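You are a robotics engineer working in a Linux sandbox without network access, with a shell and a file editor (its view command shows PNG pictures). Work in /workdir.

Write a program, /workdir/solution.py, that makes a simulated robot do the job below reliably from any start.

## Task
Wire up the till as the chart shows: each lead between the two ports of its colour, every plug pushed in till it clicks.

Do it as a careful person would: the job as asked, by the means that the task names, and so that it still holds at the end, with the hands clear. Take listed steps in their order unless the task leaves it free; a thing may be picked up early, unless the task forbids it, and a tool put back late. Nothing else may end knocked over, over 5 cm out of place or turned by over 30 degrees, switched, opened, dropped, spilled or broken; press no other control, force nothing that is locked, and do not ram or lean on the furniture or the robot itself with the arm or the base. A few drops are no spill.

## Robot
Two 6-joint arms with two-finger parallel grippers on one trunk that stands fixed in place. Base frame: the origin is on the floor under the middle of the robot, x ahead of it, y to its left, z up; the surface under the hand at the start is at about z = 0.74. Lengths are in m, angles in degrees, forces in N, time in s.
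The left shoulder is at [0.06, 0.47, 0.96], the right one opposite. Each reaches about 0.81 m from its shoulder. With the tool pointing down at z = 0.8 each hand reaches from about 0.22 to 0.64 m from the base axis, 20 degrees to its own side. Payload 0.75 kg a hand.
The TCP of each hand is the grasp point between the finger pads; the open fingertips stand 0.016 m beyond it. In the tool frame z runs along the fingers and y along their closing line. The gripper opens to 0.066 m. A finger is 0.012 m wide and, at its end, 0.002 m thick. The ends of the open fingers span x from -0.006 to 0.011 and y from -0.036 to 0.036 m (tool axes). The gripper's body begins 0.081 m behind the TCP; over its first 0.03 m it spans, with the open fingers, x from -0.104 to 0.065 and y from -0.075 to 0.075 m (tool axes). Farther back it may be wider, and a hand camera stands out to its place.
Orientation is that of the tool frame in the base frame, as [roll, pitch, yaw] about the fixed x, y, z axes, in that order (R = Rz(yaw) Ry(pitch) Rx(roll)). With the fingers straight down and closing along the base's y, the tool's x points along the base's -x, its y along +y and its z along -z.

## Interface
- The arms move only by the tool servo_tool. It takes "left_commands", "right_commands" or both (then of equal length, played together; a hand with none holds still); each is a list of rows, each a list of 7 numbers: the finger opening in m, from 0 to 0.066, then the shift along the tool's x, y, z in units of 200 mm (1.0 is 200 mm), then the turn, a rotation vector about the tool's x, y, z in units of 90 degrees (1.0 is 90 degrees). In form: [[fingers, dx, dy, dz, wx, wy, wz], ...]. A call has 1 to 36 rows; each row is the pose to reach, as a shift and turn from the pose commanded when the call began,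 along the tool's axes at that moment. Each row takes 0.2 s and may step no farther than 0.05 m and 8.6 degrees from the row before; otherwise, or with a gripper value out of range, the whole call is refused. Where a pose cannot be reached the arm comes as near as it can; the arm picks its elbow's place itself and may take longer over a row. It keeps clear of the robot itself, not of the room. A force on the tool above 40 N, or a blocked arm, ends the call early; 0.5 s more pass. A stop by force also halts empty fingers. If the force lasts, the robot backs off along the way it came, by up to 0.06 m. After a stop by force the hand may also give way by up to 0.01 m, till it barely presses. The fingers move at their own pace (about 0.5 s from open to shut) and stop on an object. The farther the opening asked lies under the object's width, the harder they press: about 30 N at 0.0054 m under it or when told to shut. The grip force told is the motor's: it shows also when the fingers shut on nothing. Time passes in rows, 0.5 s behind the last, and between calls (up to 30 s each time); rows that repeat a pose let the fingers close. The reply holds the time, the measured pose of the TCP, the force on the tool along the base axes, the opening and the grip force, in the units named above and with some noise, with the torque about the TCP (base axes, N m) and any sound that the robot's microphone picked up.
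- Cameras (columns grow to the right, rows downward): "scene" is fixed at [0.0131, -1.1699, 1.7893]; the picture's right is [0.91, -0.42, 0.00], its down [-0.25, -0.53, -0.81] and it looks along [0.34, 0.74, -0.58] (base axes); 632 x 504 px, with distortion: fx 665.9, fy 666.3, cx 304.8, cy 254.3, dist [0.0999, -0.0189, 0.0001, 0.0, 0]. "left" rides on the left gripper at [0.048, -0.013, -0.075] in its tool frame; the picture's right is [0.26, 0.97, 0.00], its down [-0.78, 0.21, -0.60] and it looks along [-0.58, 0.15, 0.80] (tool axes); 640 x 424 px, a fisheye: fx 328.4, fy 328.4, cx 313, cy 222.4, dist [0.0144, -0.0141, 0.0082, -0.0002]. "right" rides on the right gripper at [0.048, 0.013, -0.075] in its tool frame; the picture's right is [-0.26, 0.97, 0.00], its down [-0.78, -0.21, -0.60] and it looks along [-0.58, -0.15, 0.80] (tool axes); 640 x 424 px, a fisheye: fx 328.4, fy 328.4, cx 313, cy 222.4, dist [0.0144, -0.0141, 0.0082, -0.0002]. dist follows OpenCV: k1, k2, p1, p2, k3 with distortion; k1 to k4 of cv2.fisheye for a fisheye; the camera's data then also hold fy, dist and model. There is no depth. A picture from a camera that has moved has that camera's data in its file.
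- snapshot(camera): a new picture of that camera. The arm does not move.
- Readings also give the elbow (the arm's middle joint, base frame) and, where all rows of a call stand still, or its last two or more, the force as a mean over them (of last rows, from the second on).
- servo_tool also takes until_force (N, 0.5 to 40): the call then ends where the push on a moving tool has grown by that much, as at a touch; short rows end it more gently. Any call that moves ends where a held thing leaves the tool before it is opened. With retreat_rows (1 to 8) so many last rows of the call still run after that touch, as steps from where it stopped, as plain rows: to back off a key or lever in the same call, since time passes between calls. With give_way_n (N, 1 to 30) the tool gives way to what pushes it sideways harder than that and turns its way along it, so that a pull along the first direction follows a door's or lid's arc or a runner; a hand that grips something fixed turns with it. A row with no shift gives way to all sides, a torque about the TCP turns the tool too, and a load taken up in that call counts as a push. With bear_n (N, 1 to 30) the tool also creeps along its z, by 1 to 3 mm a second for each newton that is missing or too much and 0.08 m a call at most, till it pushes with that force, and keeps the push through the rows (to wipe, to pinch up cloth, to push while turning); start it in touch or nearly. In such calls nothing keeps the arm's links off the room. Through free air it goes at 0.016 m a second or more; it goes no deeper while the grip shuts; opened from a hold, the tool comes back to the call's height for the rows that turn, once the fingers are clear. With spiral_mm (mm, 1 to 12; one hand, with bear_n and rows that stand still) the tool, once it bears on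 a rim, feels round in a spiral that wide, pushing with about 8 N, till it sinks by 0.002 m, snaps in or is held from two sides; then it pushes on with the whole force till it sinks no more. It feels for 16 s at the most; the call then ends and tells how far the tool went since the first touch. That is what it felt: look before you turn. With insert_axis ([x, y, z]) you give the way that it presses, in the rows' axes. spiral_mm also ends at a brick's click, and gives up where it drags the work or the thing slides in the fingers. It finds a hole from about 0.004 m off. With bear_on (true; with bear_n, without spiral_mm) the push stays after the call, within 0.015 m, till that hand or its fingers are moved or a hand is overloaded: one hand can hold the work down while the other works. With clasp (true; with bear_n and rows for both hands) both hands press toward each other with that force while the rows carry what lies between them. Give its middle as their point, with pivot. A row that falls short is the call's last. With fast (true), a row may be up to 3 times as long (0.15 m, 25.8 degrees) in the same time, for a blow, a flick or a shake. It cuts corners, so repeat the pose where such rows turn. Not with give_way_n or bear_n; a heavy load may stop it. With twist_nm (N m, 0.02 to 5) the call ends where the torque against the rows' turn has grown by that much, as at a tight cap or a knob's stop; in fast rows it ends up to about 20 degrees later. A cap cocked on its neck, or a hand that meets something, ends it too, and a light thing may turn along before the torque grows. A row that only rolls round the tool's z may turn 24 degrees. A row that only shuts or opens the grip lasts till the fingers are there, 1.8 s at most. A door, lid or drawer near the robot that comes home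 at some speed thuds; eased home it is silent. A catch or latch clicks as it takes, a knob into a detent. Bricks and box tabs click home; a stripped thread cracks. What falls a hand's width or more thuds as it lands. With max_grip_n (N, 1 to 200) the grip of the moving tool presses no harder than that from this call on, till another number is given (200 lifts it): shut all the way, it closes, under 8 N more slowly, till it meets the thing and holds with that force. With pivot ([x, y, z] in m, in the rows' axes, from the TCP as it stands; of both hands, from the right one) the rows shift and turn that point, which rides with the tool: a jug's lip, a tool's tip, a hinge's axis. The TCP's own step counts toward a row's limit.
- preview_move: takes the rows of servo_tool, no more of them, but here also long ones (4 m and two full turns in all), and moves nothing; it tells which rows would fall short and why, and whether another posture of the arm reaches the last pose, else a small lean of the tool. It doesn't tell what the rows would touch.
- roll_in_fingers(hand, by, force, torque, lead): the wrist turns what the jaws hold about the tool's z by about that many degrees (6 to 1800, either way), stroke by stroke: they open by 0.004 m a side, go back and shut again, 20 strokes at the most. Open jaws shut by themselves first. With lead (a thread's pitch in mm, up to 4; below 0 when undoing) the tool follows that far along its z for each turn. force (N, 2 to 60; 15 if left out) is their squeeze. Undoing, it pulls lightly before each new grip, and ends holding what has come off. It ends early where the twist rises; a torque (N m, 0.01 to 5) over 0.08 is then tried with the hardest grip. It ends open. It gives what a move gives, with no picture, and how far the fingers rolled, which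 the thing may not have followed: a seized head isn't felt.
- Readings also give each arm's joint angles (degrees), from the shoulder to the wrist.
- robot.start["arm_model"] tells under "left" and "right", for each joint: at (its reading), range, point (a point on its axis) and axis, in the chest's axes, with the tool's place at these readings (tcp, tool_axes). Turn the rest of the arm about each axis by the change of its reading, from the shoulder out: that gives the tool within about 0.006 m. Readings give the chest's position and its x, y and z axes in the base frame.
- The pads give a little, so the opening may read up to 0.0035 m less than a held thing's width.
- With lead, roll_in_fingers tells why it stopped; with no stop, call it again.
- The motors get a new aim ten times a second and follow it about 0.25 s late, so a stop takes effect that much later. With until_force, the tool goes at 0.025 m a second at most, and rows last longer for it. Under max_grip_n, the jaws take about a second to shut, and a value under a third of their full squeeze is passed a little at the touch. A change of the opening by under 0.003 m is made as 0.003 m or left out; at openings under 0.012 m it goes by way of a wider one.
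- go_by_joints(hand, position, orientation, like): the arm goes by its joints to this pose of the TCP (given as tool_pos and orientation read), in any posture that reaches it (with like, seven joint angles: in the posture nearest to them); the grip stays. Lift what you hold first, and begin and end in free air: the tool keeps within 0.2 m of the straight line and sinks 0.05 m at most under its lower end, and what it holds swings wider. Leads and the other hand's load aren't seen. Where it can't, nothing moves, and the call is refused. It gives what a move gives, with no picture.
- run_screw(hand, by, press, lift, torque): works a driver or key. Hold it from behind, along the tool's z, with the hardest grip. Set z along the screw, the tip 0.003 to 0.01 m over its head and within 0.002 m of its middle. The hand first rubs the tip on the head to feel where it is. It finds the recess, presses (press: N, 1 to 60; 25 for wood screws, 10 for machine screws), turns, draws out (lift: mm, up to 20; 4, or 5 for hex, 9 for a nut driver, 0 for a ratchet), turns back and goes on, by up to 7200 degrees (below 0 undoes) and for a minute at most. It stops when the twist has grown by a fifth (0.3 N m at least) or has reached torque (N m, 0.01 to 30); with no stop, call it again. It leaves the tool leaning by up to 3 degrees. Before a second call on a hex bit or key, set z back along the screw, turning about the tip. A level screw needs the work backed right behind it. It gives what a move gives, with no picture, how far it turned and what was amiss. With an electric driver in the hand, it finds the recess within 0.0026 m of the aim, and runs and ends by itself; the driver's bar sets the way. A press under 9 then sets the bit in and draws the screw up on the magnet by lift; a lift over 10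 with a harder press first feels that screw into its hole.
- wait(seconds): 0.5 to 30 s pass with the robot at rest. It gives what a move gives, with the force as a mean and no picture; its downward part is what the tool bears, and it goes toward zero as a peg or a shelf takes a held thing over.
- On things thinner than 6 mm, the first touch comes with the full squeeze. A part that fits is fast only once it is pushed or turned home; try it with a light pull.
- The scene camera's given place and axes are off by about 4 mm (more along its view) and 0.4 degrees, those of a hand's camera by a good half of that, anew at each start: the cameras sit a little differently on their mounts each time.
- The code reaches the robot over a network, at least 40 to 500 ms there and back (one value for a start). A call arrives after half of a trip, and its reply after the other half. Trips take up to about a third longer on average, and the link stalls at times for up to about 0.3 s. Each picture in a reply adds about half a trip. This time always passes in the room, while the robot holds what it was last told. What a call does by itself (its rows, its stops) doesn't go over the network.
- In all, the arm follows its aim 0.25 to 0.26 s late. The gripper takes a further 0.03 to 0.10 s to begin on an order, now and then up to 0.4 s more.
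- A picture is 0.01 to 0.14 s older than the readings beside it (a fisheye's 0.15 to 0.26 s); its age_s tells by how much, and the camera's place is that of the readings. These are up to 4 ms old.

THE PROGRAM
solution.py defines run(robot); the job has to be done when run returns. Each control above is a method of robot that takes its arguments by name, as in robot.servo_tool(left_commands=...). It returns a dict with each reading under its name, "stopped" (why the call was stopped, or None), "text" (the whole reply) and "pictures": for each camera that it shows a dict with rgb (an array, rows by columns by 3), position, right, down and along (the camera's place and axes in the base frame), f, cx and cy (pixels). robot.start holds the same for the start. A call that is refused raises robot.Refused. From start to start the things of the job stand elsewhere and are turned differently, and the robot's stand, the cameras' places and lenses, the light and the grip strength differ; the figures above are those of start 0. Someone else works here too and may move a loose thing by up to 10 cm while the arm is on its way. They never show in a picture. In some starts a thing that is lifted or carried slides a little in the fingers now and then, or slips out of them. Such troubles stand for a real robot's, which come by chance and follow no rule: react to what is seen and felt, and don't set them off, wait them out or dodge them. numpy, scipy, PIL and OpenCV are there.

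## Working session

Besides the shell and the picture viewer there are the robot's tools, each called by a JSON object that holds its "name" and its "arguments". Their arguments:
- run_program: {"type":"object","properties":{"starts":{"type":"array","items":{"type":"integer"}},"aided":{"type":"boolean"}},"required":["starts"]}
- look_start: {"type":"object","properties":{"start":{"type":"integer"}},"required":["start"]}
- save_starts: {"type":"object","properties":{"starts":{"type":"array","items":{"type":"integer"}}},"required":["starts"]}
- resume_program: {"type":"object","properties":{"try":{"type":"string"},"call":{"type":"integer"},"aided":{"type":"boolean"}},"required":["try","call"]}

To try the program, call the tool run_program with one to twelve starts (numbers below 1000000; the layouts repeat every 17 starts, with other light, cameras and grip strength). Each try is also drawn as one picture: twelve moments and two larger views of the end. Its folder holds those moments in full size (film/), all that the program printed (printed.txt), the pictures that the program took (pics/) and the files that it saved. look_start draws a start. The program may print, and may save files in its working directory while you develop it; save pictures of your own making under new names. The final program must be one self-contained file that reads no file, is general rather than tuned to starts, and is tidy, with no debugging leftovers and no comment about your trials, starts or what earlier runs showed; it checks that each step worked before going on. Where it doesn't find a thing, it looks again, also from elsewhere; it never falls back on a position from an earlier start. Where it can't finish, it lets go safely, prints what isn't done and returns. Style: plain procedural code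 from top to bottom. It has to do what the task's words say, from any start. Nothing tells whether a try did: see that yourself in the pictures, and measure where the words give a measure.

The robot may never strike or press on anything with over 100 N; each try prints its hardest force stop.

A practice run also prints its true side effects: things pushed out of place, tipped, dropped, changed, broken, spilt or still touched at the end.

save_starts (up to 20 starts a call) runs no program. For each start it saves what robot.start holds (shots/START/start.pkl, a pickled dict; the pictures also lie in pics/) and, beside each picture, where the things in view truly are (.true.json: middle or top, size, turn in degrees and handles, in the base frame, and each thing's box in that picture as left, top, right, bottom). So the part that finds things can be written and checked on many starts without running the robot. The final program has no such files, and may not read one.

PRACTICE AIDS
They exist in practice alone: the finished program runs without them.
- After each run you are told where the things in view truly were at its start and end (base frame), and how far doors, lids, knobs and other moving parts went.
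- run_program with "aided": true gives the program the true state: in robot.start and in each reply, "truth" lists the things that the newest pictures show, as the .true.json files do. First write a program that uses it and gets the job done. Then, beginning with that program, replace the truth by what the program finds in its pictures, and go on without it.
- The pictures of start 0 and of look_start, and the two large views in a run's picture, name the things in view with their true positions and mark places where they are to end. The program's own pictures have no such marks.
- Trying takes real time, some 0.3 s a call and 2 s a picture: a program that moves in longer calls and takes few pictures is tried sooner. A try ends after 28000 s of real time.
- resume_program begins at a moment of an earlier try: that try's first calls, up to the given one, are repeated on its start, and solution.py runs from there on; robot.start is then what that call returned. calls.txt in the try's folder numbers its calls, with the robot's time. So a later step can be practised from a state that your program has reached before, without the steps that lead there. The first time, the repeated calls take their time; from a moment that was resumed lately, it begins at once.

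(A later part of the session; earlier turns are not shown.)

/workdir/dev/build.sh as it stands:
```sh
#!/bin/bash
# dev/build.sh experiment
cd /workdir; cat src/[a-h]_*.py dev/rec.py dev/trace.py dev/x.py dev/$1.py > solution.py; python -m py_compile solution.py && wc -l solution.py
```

```bash
cd /workdir && cat dev/an.py dev/rec.py dev/trace.py dev/x.py dev/s.sh dev/v.py
```

```text
exec(open('dev/lib.py').read())
def jac(hand,q):
    T=pose_for(hand,q); J=np.zeros((6,6))
    for j in range(6):
        U=pose_for(hand,q+np.eye(6)[j]*1e-5)
        J[:3,j]=(U[:3,3]-T[:3,3])/1e-5; J[3:,j]=Rotation.from_matrix(U[:3,:3]@T[:3,:3].T).as_rotvec()/1e-5
    return J
def table(L):
    ARM.update(L[1]['state']['ARM']); R=[]
    cmd={h:read_pose(L[0],h) for h in HANDS}; last={h:joints_for(h,cmd[h]) for h in HANDS}
    for i,d in enumerate(L):
        if d['call']!='servo_tool': continue
        for h in HANDS:
            if h+'_commands' not in d['kw']: continue
            row=np.array(d['kw'][h+'_commands'][-1]); T=read_pose(d,h); q=joints_for(h,T)
            mine=d['state']['ARM'][h]['aim']@twist_frame(np.r_[row[1:4]*0.2,row[4:]*np.pi/2])
            cmd[h]=T if 'measured one' in d['text'] else cmd[h]@twist_frame(np.r_[row[1:4]*0.2,row[4:]*np.pi/2])
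            W=np.r_[d.get(h+'_mean force',d[h+'_ft_force']),d[h+'_ft_torque']]
            R.append(dict(i=i,h=h,q=q,mv=q-last[h],dq=joints_for(h,mine)-q,dq2=joints_for(h,cmd[h])-q,tau=-jac(h,q).T@W,W=W,n=len(d['kw'][h+'_commands']),T=T)); last[h]=q
    return R
def jw(hand,q):
    f=lambda q: backed(pose_for(hand,q),ARM[hand]['tool'])[:3,3]
    return np.array([(f(q+np.eye(6)[j]*1e-5)-f(q))/1e-5 for j in range(3)]).T
def load(run): return pickle.load(open(glob.glob(f'runs/{run}*/log.pkl')[0],'rb'))
def setstate(S):
    ARM.update(S['ARM']); FACES.clear(); FACES.update(S['FACES']); LOOSE.update(S['LOOSE']); SNAGS.update(S.get('SNAGS',{})); RESTS[:]=S.get('RESTS',[]); ENDS.update(S.get("ENDS",{})); TABLE.update(S.get("TABLE",{"edge":0.242})); MISSES[:]=S['MISSES']; PORTS[:]=S['PORTS']; [p.setdefault('lost',False) for p in PORTS]
def getview(L,i):
    setstate(L[i]['state']); (h,p),=L[i]['pictures'].items(); p=dict(p); p['rgb']=cv2.imdecode(p['png'],1); return make_view(h,p),p['rgb']
def overlay(v,rgb,c,plugs=(),ports=(),box=(60,300,150,470),k=2,edges=True):
    im=cv2.resize(np.ascontiguousarray(np.uint8(np.clip(255*(rgb[box[0]:box[1],box[2]:box[3],::-1]/255.)**0.7,0,255))),None,fx=k,fy=k,interpolation=cv2.INTER_CUBIC)
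    def px(P): return np.int32(((to_pixels(v['lens'],P)-[box[2],box[0]]+0.5)*k-0.5)*8)
    C=inverse(v['camera'])
    if edges:
        for p in px(v['edges'][c][0]): cv2.circle(im,tuple(int(x) for x in p),4,(255,255,255),-1,cv2.LINE_AA,3)
    for T in plugs:
        for part in plug_points(c): cv2.polylines(im,[cv2.convexHull(px(apply(C@T,part)))],True,(255,0,255),1,cv2.LINE_AA,3)
    for T in ports:
        for a,b in (PLATE[:2],HOLE[c][:2]):
            cv2.polylines(im,[px(apply(C@T,np.array([[0,a*s,b*t] for s,t in((1,1),(1,-1),(-1,-1),(-1,1))])))],True,(0,255,255),1,cv2.LINE_AA,3)
    return im
def pp(T): return f"{(T[:3,3]*1000).round(1)} {Rotation.from_matrix(T[:3,:3]).as_euler('xyz',degrees=True).round(1)}"
def gs(g): return None if g is None else f"{g['hand']} t{g['tilt']} l{g['lean']} {'REV ' if g['reverse'] else ''}a{g['along']*1000:.0f} s{g['spare']*1000:.0f} -> {g['port'] and g['port']['device']} {g['cost']:.1f}"
def ps(p): return f"{p['colour']}{' SIDE' if p['on_side'] else ''} {pp(p['pose'])}"
def at(L,i):
    setstate(L[i]['state']); CORDS[:]=[d['cords'] for d in L[:i+3] if 'cords' in d][-1]
    RISES[...,2]=([0]+[d['rises']/1000 for d in L[:i+3] if 'rises' in d])[-1]
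# ---- development only
import pickle, time, copy, traceback
np.set_printoptions(precision=4,suppress=True,linewidth=200)
LOG=[]
class Rec:
    def __init__(s,robot):
        s.r=robot; s.start=robot.start; s.Refused=robot.Refused; s.n=0
        LOG.append(s.keep('start',{},robot.start))
    def keep(s,name,kw,r):
        d=dict(r); d['pictures']={c:dict(p) for c,p in r.get('pictures',{}).items()}; d['call']=name; d['kw']=kw; d['arm']=copy.deepcopy(ARM); return d
    def __getattr__(s,name):
        def f(**kw):
            r=getattr(s.r,name)(**kw); s.n+=1; LOG.append(s.keep(name,kw,r)); return r
        return f
def dump(): pickle.dump(LOG,open('log.pkl','wb'))
def extra(r): return [l for l in r['text'].split('\n') if l.split(':')[0] not in r or 'reach' in l or 'heard' in l or 'went' in l or 'stopped' in l]
def show(tag,r,h,ref=None):
    T=true_tool(h); a=ARM[h]
    e='' if ref is None else (frame_twist(inverse(ref)@T)*[1e3,1e3,1e3,1/RAD,1/RAD,1/RAD]).round(1)
    print(f'[{len(LOG)-1}]',tag,h,'t',r['time_s'],(T[:3,3]*1000).round(1),e,'dq',((a['joints']-joints_for(h,a['aim']))/RAD).round(2),'F',r.get(h+'_mean force',r[h+'_ft_force']),'w',r[h+'_gripper_width'],r[h+'_gripper_force'],r['stopped'],extra(r))
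def pp(T): return f"{(T[:3,3]*1000).round(1)} {Rotation.from_matrix(T[:3,:3]).as_euler('xyz',degrees=True).round(1)}"
def run(robot):
    try: main(Rec(robot))
    except Exception: traceback.print_exc(file=__import__('sys').stdout)
    dump()
# ---- development only: tracing
def state(): return copy.deepcopy(dict(ARM=ARM,FACES=FACES,PORTS=PORTS,LOOSE=LOOSE,MISSES=MISSES,SNAGS=SNAGS,RESTS=RESTS,ENDS=ENDS,TABLE=TABLE))
_keep=Rec.keep
def _keep2(s,name,kw,r):
    d=_keep(s,name,kw,r); d.pop('arm'); d['state']=state()
    for p in d['pictures'].values():
        if 'rgb' in p: p['png']=cv2.imencode('.png',np.ascontiguousarray(p.pop('rgb')))[1]
    if name=='snapshot': d['cords']=np.uint8(CORDS); d['rises']=np.uint8(RISES[...,2]*1000)
    if r.get('stopped') or 'reach' in r.get('text','') or r.get('heard'): print(f'   [{len(LOG)}] !! stopped={r.get("stopped")} heard={r.get("heard")}',[l for l in r['text'].split('\n') if 'reach' in l or 'measured one' in l][:2])
    return d
Rec.keep=_keep2
def gs(g): return None if g is None else f"{g['hand']} t{g['tilt']} l{g['lean']} {'REV ' if g['reverse'] else ''}a{g['along']*1000:.0f} s{g['spare']*1000:.0f} -> {g['port'] and g['port']['device']} {g['cost']:.1f}"
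def ps(p): return f"{p['colour']}{' SIDE' if p['on_side'] else ''} {pp(p['pose'])}"
def hs(hand):
    l=ARM[hand]['load']
    return None if not l else f"{(l['pose'][:3,3]*1000).round(1)} tilt {np.degrees(np.arctan2(l['pose'][2,0],-l['pose'][0,0])):.1f} side {l['on_side']} firm {l['firm']} w {ARM[hand]['width']}"
def now(): return [d['time_s'] for d in LOG if 'time_s' in d][-1]
def truth(key):
    for d in LOG[::-1]:
        if d['pictures']: return [(t['centre'],t.get('yaw'),t.get('tilt')) for t in d.get('truth',[]) if key in t['name']]
def trace(name,before=None,after=None):
    f=globals()[name]
    def g(*a,**k):
        if before: print(f'[{len(LOG)-1}] t={now()} {name}',before(*a,**k))
        r=f(*a,**k)
        if after: print(f'[{len(LOG)-1}]    {name} ->',after(r,*a,**k))
        return r
    globals()[name]=g
def errs(): return ' | '.join(f"{h} {(e[:6]/RAD).round(1)} {(e[6:9]*1000).round(1)} {(e[9:12]/RAD).round(2)} {(e[12:15]*1000).round(1)} {(e[15:]/RAD).round(2)}" for h in HANDS for e in [ARM[h]['errors']])
trace('survey',None,lambda r,*a: errs()+'\n'+'\n'.join(f'      {n} {pp(f)}' for n,f in FACES.items())+'\n'+'\n'.join('      '+ps(p) for v in LOOSE.values() for p in v))
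trace('search',lambda r,c:c)
trace('pick',lambda r,p,g:ps(p)+' '+gs(g),lambda x,r,p,g:x+' '+hs(x))
trace('find_again',lambda r,p:p['device']+pp(port_pose(p)),lambda x,r,p:pp(port_pose(p)))
trace('sight',None,lambda x,r,h,p,s:f"{ps(x)} rim {x['rim']:.3f} {truth(p['colour']+' plug') or ''}")
trace('grasp_pose') if 0 else None
trace('check_load',None,lambda x,v:f"{x} {hs(v['hand'])}")
trace('check_port',None,lambda x,v,p:f"{x} {pp(port_pose(p))} tip {(tip_in_port(v['hand'],p)*1000).round(1) if ARM[v['hand']]['load'] else ''}")
trace('lay_down',lambda r,h:hs(h),lambda x,r,h:[ps(p) for v in LOOSE.values() for p in v])
trace('plug_in',lambda r,h,p:f"{h} {p['device']} {p['colour']} room {port_room(h,p,ARM[h]['load']['pose']):.0f}",lambda x,r,h,p:p['wired'])
_touch=touch; _press=press; _creep=creep; FREE=[0]
def tr(key,near):
    T=[t for d in LOG[::-1] if d['pictures'] for t in d.get('truth',[]) if key in t['name']][:2 if 'plug' in key else 1]
    if not T: return None
    t=min(T,key=lambda t:np.linalg.norm(t['centre']-near)); return t['centre'],t['yaw']+90,t['tilt'],t['foot_top_z']
def rel(port):
    p=tr(port['colour']+' plug',port_pose(port)[:3,3]); d=tr(port['device'],port_pose(port)[:3,3])
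    if not p or not d: return '?'
    R=rot_z(d[1]*RAD); half={'printer':0.09,'scale':0.1,'till':0.1,'cash drawer':0.142}[port['device']]; v=(np.array(p[0])-d[0])@R
    return f"TRUE depth {1000*(v[0]+half+0.015+0.005+TIP[port['colour']]/2):.1f} y {1000*(v[1]-port['offset']):.1f} z {p[0][2]} plug yaw {p[1]} tilt {p[2]} dev {d[0][:2]} {d[1]}"
def spy(f,name,robot,hand,port,*a,**kk):
    global send
    rec=[]; ax=port_pose(port)[:3,:3]; old=send; F0=[]; lead0=joints_for(hand,ARM[hand]['aim'])-ARM[hand]['joints']
    def n(*b,**k):
        old(*b,**k); t=tip_in_port(hand,port); arm=ARM[hand]
        if name=='TOUCH':
            if t[0]<-0.003 or not F0: F0.append(arm['force']); FREE[0]=np.median(F0[-4:],axis=0)
            rec[:]=['%.1f,%.1f,%.1f'%tuple(t*1000)+'(%.1f)'%((FREE[0]-arm['force'])@ax[:,0])]
        else:
            F=np.linalg.solve(jacobian(hand,held_tip(hand))[:,:3].T,(STIFFNESS*(joints_for(hand,arm['aim'])-arm['joints']-lead0))[:3])@ax
            rec.append('%.1f(%.0f)'%(t[0]*1000,t[2]*1000)); rec_last[:]=[(t*1000).round(1),((FREE[0]-arm['force'])@ax).round(0),round(np.linalg.norm(arm['force']))]
    rec_last=[]; send=n; r=None
    try: r=f(robot,hand,port,*a,**kk)
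    finally: send=old; print(f'[{len(LOG)-1}]    {name}',port['device'],port['colour'],hand,' '.join(rec).replace('-0,','0,'),*rec_last,'=>',clicked())
    return r
_note=note_port
def note_port(port,pose):
    if gap(port_pose(port),pose)>0.006: print(f'[{len(LOG)-1}]    MOVED',port['device'],port['colour'],pp(port_pose(port)),'->',pp(pose))
    _note(port,pose)
def touch(robot,hand,port,off): return spy(_touch,'TOUCH',robot,hand,port,off)
def press(robot,hand,port,*a,**k):
    r=spy(_press,'PRESS',robot,hand,port,*a,**k)
    if 'truth' in LOG[0]:
        listen(robot.snapshot(camera=hand)); print('         ',rel(port))
    return r
def restore(path,call):
    L=pickle.load(open(path+'/log.pkl','rb')); S=L[call+1]['state']
    ARM.update(S['ARM']); FACES.update(S['FACES']); LOOSE.update(S['LOOSE']); SNAGS.update(S.get('SNAGS',{})); RESTS[:]=S.get('RESTS',[]); ENDS.update(S.get("ENDS",{})); TABLE.update(S.get("TABLE",{"edge":0.242})); MISSES[:]=S['MISSES']; PORTS[:]=S['PORTS']; [p.setdefault('lost',False) for p in PORTS]
    CORDS[:]=[d['cords'] for d in L[:call+2] if 'cords' in d][-1]; RISES[...,2]=([0]+[d['rises']/1000 for d in L[:call+2] if 'rises' in d])[-1]

#!/bin/bash
# short story of a run
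cd /workdir; d=$(ls -d runs/${1}* | tail -1); echo $d; grep -E "t=[0-9.]+ (pick|fetch|search|find_again|plug_in|regrip)|Trying|!! stopped=stopped|reach|MOVED|PRESS|pop|Not done|Giving|lay_down ->|regrip ->|snags" $(ls $d/trace.txt $d/printed.txt 2>/dev/null | tail -1) | sed -E 's/ +/ /g; s/t=[0-9.]+ //; s/Trying again: /  X /; s/\[ /[/g' | awk -v a=${2:-0} -v b=${3:-9999} '{ if (match($0,/\[[0-9]+\]/)) n=substr($0,RSTART+1,RLENGTH-2)+0; if (n>=a && n<=b) print }' | cut -c1-${4:-150}
# view logged pictures: dev/v.py RUN i j k ...
exec(open('dev/an.py').read())
L=load(sys.argv[1]); ims=[]
for i in map(int,sys.argv[2:]):
    while not L[i]['pictures']: i+=1
    v,rgb=getview(L,i); rgb=np.uint8(255*(rgb/255.)**0.75)
    im=draw(v,rgb,[p for ps in LOOSE.values() for p in ps],[port_pose(p) for p in PORTS if p['device'] in FACES and apply(inverse(v['camera']),port_pose(p)[:3,3])[2]>0.02])
    cv2.putText(im,f'{i} {v["hand"]}',(5,20),0,0.7,(255,255,255),2); ims.append(im)
sheet(ims,c=min(len(ims),2 if len(ims)<=4 else 3))
```

```bash
cd /workdir && ls -la runs/*/log.pkl | awk '{print $5,$9}' | tail -30; ls dev | head -150 | tr '\n' ' '
```

```text
2547355 runs/040_start3/log.pkl
2046014 runs/041_start3/log.pkl
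2041231 runs/042_start3/log.pkl
1030685 runs/043_start3/log.pkl
36960017 runs/044_start2/log.pkl
12170656 runs/045_start15/log.pkl
10554019 runs/046_start16/log.pkl
5168963 runs/047_start16/log.pkl
5163026 runs/048_start16/log.pkl
3097696 runs/049_start16/log.pkl
4518726 runs/050_start16/log.pkl
7023715 runs/051_start16/log.pkl
5540235 runs/052_start16/log.pkl
7050573 runs/053_start13/log.pkl
3932050 runs/054_start3/log.pkl
4540956 runs/055_start13/log.pkl
4021584 runs/056_start16/log.pkl
1884651 runs/057_start13/log.pkl
1790628 runs/058_start16/log.pkl
2559785 runs/059_start13/log.pkl
4089739 runs/060_start13/log.pkl
2064749 runs/061_start13/log.pkl
4067435 runs/062_start13/log.pkl
4565459 runs/063_start13/log.pkl
11875140 runs/065_start2/log.pkl
892044 runs/066_start2/log.pkl
5120497 runs/067_start2/log.pkl
9909534 runs/068_start2/log.pkl
6094496 runs/069_start2/log.pkl
2976205 runs/070_start2/log.pkl
_r.py an.py base.py base2.py build.sh cam.py col.py col1.py col2.py col3.py col4.py col5.py col6.py col7.py col8.py crop.py e1.py e10.py e11.py e12.py e13.py e14.py e15.py e16.py e17.py e18.py e19.py e2.py e20.py e21.py e22.py e23.py e24.py e25.py e26.py e27.py e28.py e29.py e3.py e30.py e31.py e32.py e33.py e4.py e5.py e6.py e7.py e8.py e9.py ed.py err0.py full.py geo.py kin.py lib.py m1.py m2.py mont.py p.sh p71.py p72.py p73.py p74.py p75.py p76.py p77.py q.py queue.txt quiet.py rec.py res.sh s.sh sheet.py src_v1 t1.py t10.py t11.py t12.py t13.py t14.py t15.py t16.py t17.py t18.py t19.py t2.py t20.py t21.py t22.py t23.py t24.py t25.py t26.py t27.py t28.py t29.py t3.py t30.py t31.py t32.py t33.py t34.py t35.py t36.py t37.py t38.py t39.py t4.py t40.py t41.py t42.py t43.py t44.py t45.py t46.py t47.py t48.py t49.py t5.py t50.py t51.py t52.py t53.py t54.py t55.py t56.py t57.py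 t58.py t59.py t6.py t60.py t61.py t62.py t7.py t70.py t71.py t72.py t73.py t74.py t75.py t76.py t77.py t78.py t8.py t80.py t81.py t82.py t83.py t84.py t85.py 
```

View /workdir/runs/081_start33/film.png

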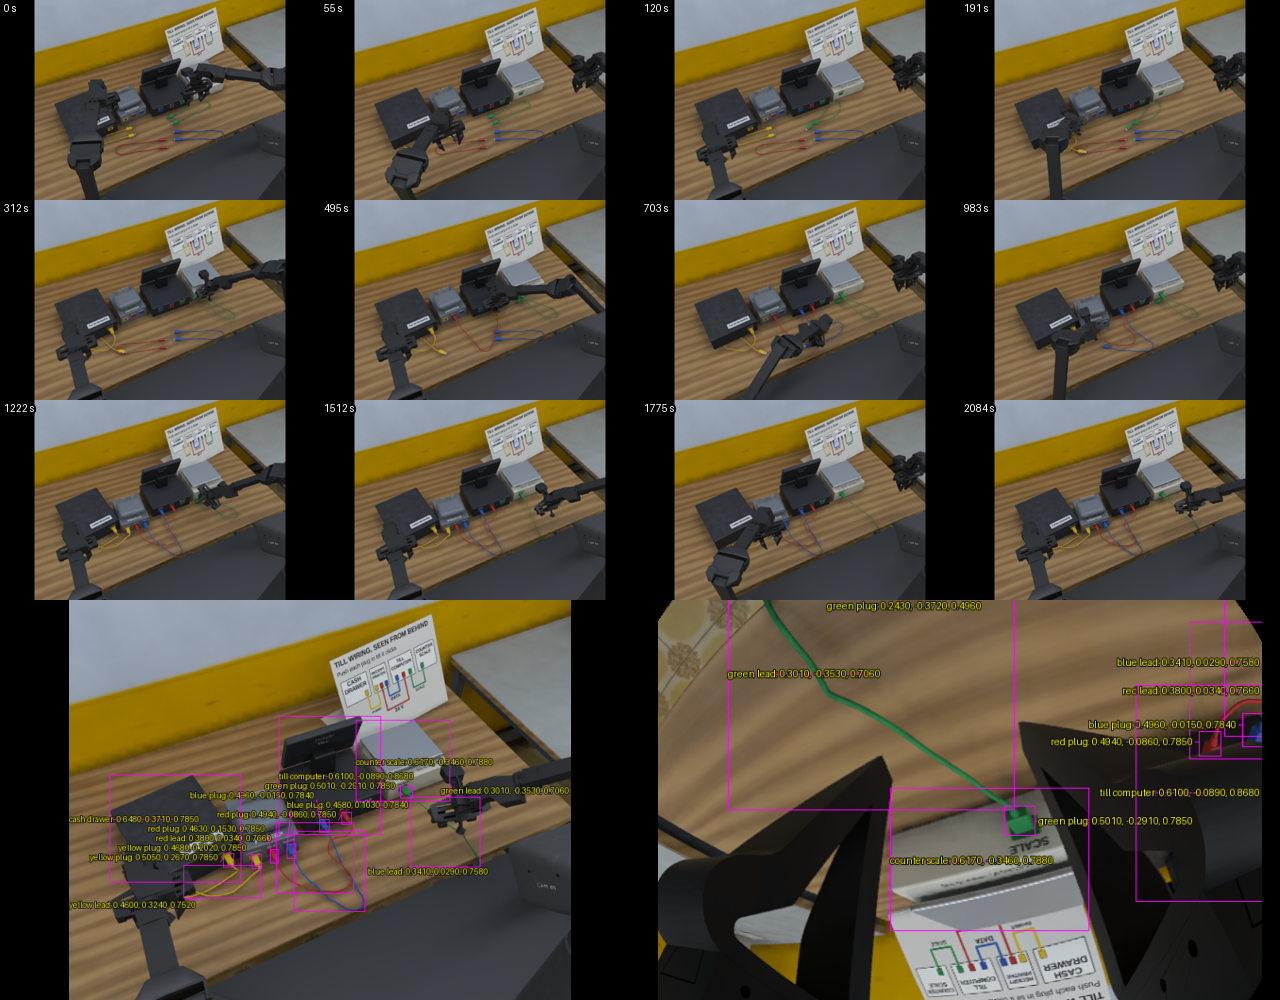

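```bash
cd /workdir && dev/build.sh q
```

```text
2068 solution.py
```

{"name": "run_program", "arguments": {"starts": [40,41,42,43,45,46]}}

```text
start 40: the program ran to its end; ended at 813 s after 370 calls; force stops 0; side effects: none; picture: runs/082_start40/film.png
truly, at the start (base frame, m): yellow lead middle [0.475, 0.273, 0.743]; yellow plug middle [0.433, 0.132, 0.746], turned 173.0 degrees; yellow plug middle [0.48, 0.126, 0.746], turned 173.0 degrees; red lead middle [0.274, 0.239, 0.743]; red plug middle [0.303, 0.097, 0.746], turned -159.0 degrees; red plug middle [0.348, 0.114, 0.746], turned -159.0 degrees; blue lead middle [0.386, -0.149, 0.744]; blue plug middle [0.449, -0.019, 0.746], turned -35.0 degrees; blue plug middle [0.489, -0.047, 0.746], turned -35.0 degrees; green lead middle [0.427, -0.162, 0.744]; green plug middle [0.33, -0.055, 0.747], turned 34.0 degrees; green plug middle [0.366, -0.03, 0.747], turned 33.0 degrees; till computer middle [0.645, -0.144, 0.868], turned -91.0 degrees; receipt printer middle [0.619, 0.083, 0.807], turned -93.0 degrees
truly, at the end (base frame, m): yellow lead middle [0.397, 0.209, 0.759]; yellow plug middle [0.518, 0.14, 0.785], turned -94.0 degrees; yellow plug middle [0.551, 0.236, 0.785], turned -78.0 degrees; red lead middle [0.391, -0.028, 0.762]; red plug middle [0.528, -0.142, 0.785], turned -91.0 degrees; red plug middle [0.513, 0.09, 0.785], turned -92.0 degrees; blue lead middle [0.424, -0.096, 0.767]; blue plug middle [0.51, 0.04, 0.785], turned -91.0 degrees; blue plug middle [0.53, -0.073, 0.785], turned -88.0 degrees; green lead middle [0.424, -0.243, 0.767]; green plug middle [0.528, -0.213, 0.785], turned -89.0 degrees; green plug middle [0.523, -0.346, 0.785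], turned -98.0 degrees; counter scale middle [0.635, -0.412, 0.788], turned -94.0 degrees
[1, 1, 1, 1, 1, 1, 1, 1] retries 3 presses 8 False

start 41: the program ran to its end; ended at 1125 s after 467 calls; force stops 0; side effects: none; picture: runs/082_start41/film.png
truly, at the start (base frame, m): yellow lead middle [0.348, 0.148, 0.743]; yellow plug middle [0.341, 0.002, 0.746], turned -173.0 degrees; yellow plug middle [0.389, 0.007, 0.746], turned -173.0 degrees; red lead middle [0.239, 0.197, 0.743]; red plug middle [0.235, 0.052, 0.746], turned -172.0 degrees; red plug middle [0.283, 0.059, 0.746], turned -172.0 degrees; blue lead middle [0.252, -0.198, 0.743]; blue plug middle [0.239, -0.054, 0.746], turned -4.0 degrees; blue plug middle [0.287, -0.057, 0.746], turned -4.0 degrees; green lead middle [0.364, -0.21, 0.743]; green plug middle [0.341, -0.067, 0.746], turned 0.0 degrees; green plug middle [0.389, -0.067, 0.746], turned 0.0 degrees; till computer middle [0.592, -0.145, 0.868], turned -87.0 degrees; receipt printer middle [0.555, 0.077, 0.807], turned -90.0 degrees; counter scale middle [0.584, -0.413, 0.788], turned -93.0 degrees
truly, at the end (base frame, m): yellow lead middle [0.323, 0.185, 0.76]; yellow plug middle [0.442, 0.109, 0.785], turned -85.0 degrees; yellow plug middle [0.479, 0.225, 0.785], turned -88.0 degrees; red lead middle [0.354, -0.092, 0.773]; red plug middle [0.446, 0.058, 0.785], turned -81.0 degrees; red plug middle [0.475, -0.15, 0.784], turned -88.0 degrees; blue lead middle [0.33, -0.055, 0.758]; blue plug middle [0.472, -0.079, 0.784], turned -92.0 degrees; blue plug middle [0.451, 0.008, 0.784], turned -80.0 degrees; green lead middle [0.435, -0.368, 0.776]; green plug middle [0.478, -0.222, 0.784],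 turned -83.0 degrees; green plug middle [0.47, -0.353, 0.786], turned 89.0 degrees; counter scale middle [0.584, -0.413, 0.788], turned -93.0 degrees; cash drawer middle [0.631, 0.316, 0.785], turned -88.0 degrees
[1, 1, 1, 1, 1, 1, 1, 1] retries 4 presses 10 False

start 42: the program ran to its end; ended at 1110 s after 436 calls; force stops 0; side effects: none; picture: runs/082_start42/film.png
truly, at the start (base frame, m): yellow lead middle [0.45, 0.122, 0.743]; yellow plug middle [0.372, -0.003, 0.746], turned 157.0 degrees; yellow plug middle [0.416, -0.022, 0.746], turned 157.0 degrees; red lead middle [0.346, 0.17, 0.743]; red plug middle [0.275, 0.044, 0.746], turned 160.0 degrees; red plug middle [0.32, 0.027, 0.746], turned 160.0 degrees; blue lead middle [0.323, -0.256, 0.743]; blue plug middle [0.262, -0.125, 0.746], turned 15.0 degrees; blue plug middle [0.309, -0.112, 0.746], turned 15.0 degrees; green lead middle [0.448, -0.27, 0.743]; green plug middle [0.387, -0.139, 0.746], turned 15.0 degrees; green plug middle [0.433, -0.126, 0.746], turned 15.0 degrees; till computer middle [0.579, -0.139, 0.868], turned -93.0 degrees; receipt printer middle [0.616, 0.09, 0.807], turned -87.0 degrees; cash drawer middle [0.656, 0.323, 0.785], turned -89.0 degrees; counter scale middle [0.595, -0.409, 0.788], turned -99.0 degrees
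truly, at the end (base frame, m): yellow lead middle [0.364, 0.177, 0.76]; yellow plug middle [0.509, 0.137, 0.785], turned -89.0 degrees; yellow plug middle [0.501, 0.234, 0.785], turned -87.0 degrees; red lead middle [0.358, -0.008, 0.759]; red plug middle [0.464, -0.132, 0.784], turned -94.0 degrees; red plug middle [0.511, 0.086, 0.785], turned -86.0 degrees; blue lead middle [0.352, -0.005, 0.758]; blue plug middle [0.512, 0.036, 0.784], turned -88.0 degrees; blue plug middle [0.467, -0.063, 0.784], turned -91.0 degrees; green lead middle [0.347, -0.288, 0.761]; green plug middle [0.459, -0.202, 0.785], turned -92.0 degrees; green plug middle [0.49, -0.336, 0.785], turned -101.0 degrees; counter scale middle [0.595, -0.409, 0.788], turned -99.0 degrees; cash drawer middle [0.656, 0.323, 0.785], turned -89.0 degrees
[1, 1, 1, 1, 1, 1, 1, 1] retries 5 presses 8 False

start 43: the program ran to its end; ended at 980 s after 401 calls; force stops 0; side effects: none; picture: runs/082_start43/film.png
truly, at the start (base frame, m): yellow lead middle [0.433, 0.14, 0.743]; yellow plug middle [0.352, 0.024, 0.746], turned 148.0 degrees; yellow plug middle [0.393, -0.002, 0.746], turned 148.0 degrees; red lead middle [0.352, 0.27, 0.743]; red plug middle [0.275, 0.147, 0.746], turned 157.0 degrees; red plug middle [0.32, 0.129, 0.746], turned 157.0 degrees; blue lead middle [0.24, -0.208, 0.743]; blue plug middle [0.231, -0.063, 0.746], turned -6.0 degrees; blue plug middle [0.279, -0.068, 0.746], turned -6.0 degrees; green lead middle [0.372, -0.312, 0.743]; green plug middle [0.386, -0.168, 0.746], turned -15.0 degrees; green plug middle [0.432, -0.181, 0.746], turned -15.0 degrees; till computer middle [0.596, -0.135, 0.868], turned -87.0 degrees; receipt printer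 middle [0.58, 0.09, 0.807], turned -90.0 degrees; cash drawer middle [0.63, 0.334, 0.785], turned -87.0 degrees
truly, at the end (base frame, m): yellow lead middle [0.405, 0.266, 0.758]; yellow plug middle [0.476, 0.141, 0.785], turned -92.0 degrees; yellow plug middle [0.478, 0.24, 0.785], turned -85.0 degrees; red lead middle [0.348, -0.028, 0.762]; red plug middle [0.48, -0.142, 0.785], turned -87.0 degrees; red plug middle [0.474, 0.09, 0.785], turned -89.0 degrees; blue lead middle [0.344, -0.022, 0.757]; blue plug middle [0.476, -0.071, 0.784], turned -90.0 degrees; blue plug middle [0.474, 0.039, 0.784], turned -87.0 degrees; green lead middle [0.353, -0.28, 0.759]; green plug middle [0.484, -0.213, 0.784], turned -84.0 degrees; green plug middle [0.499, -0.333, 0.784], turned -97.0 degrees; counter scale middle [0.61, -0.4, 0.788], turned -96.0 degrees; cash drawer middle [0.63, 0.334, 0.785], turned -87.0 degrees
[1, 1, 1, 1, 1, 1, 1, 1] retries 4 presses 8 False

start 45: the program ran to its end; ended at 991 s after 385 calls; force stops 0; side effects: none; picture: runs/082_start45/film.png
truly, at the start (base frame, m): yellow lead middle [0.489, 0.236, 0.743]; yellow plug middle [0.429, 0.107, 0.746], turned 155.0 degrees; yellow plug middle [0.472, 0.087, 0.746], turned 155.0 degrees; red lead middle [0.362, 0.315, 0.743]; red plug middle [0.284, 0.193, 0.746], turned 157.0 degrees; red plug middle [0.328, 0.174, 0.746], turned 157.0 degrees; blue lead middle [0.321, -0.252, 0.745]; blue plug middle [0.296, -0.099, 0.746], turned 2.0 degrees; blue plug middle [0.331, -0.121, 0.746], turned 7.0 degrees; green lead middle [0.356, -0.258, 0.743]; green plug middle [0.398, -0.113, 0.746], turned -22.0 degrees; green plug middle [0.436, -0.145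, 0.746], turned -16.0 degrees; till computer middle [0.602, -0.087, 0.868], turned -90.0 degrees; receipt printer middle [0.63, 0.14, 0.807], turned -90.0 degrees; counter scale middle [0.621, -0.34, 0.788], turned -84.0 degrees
truly, at the end (base frame, m): yellow lead middle [0.39, 0.208, 0.759]; yellow plug middle [0.527, 0.187, 0.785], turned -90.0 degrees; yellow plug middle [0.527, 0.279, 0.785], turned -72.0 degrees; red lead middle [0.378, 0.039, 0.76]; red plug middle [0.486, -0.086, 0.786], turned -90.0 degrees; red plug middle [0.528, 0.136, 0.785], turned -88.0 degrees; blue lead middle [0.418, -0.05, 0.765]; blue plug middle [0.528, 0.085, 0.784], turned -84.0 degrees; blue plug middle [0.486, -0.017, 0.785], turned -86.0 degrees; green lead middle [0.397, -0.153, 0.76]; green plug middle [0.485, -0.155, 0.784], turned -95.0 degrees; green plug middle [0.499, -0.295, 0.784], turned -89.0 degrees; counter scale middle [0.621, -0.34, 0.788], turned -84.0 degrees; cash drawer middle [0.655, 0.403, 0.785], turned -75.0 degrees
[1, 1, 1, 1, 1, 1, 1, 1] retries 3 presses 8 False

start 46: the program ran to its end; ended at 1060 s after 375 calls; force stops 0; side effects: none; picture: runs/082_start46/film.png
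truly, at the start (base frame, m): yellow lead middle [0.36, 0.163, 0.743]; yellow plug middle [0.4, 0.021, 0.746], turned -155.0 degrees; yellow plug middle [0.443, 0.042, 0.746], turned -155.0 degrees; red lead middle [0.322, 0.052, 0.743]; red plug middle [0.332, -0.092, 0.746], turned -167.0 degrees; red plug middle [0.378, -0.081, 0.746], turned -167.0 degrees; blue lead middle [0.337, -0.368, 0.743]; blue plug middle [0.328, -0.223, 0.746], turned -6.0 degrees; blue plug middle [0.376, -0.228, 0.746], turned -6.0 degrees; green lead middle [0.416, -0.216, 0.743]; green plug middle [0.44, -0.07, 0.746], turned -32.0 degrees; green plug middle [0.481, -0.095, 0.746], turned -32.0 degrees; receipt printer middle [0.615, 0.041, 0.807], turned -93.0 degrees
truly, at the end (base frame, m): yellow lead middle [0.385, 0.153, 0.76]; yellow plug middle [0.514, 0.097, 0.785], turned -93.0 degrees; yellow plug middle [0.538, 0.187, 0.785], turned -89.0 degrees; red lead middle [0.386, -0.07, 0.759]; red plug middle [0.52, -0.188, 0.784], turned -95.0 degrees; red plug middle [0.509, 0.047, 0.784], turned -92.0 degrees; blue lead middle [0.377, -0.072, 0.759]; blue plug middle [0.506, -0.002, 0.783], turned -93.0 degrees; blue plug middle [0.524, -0.118, 0.785], turned -94.0 degrees; green lead middle [0.373, -0.329, 0.76]; green plug middle [0.515, -0.258, 0.784], turned -93.0 degrees; green plug middle [0.504, -0.393, 0.785], turned -99.0 degrees; counter scale middle [0.613, -0.462, 0.788], turned -97.0 degrees
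[1, 1, 1, 1, 1, 1, 1, 1] retries 2 presses 9 False
```

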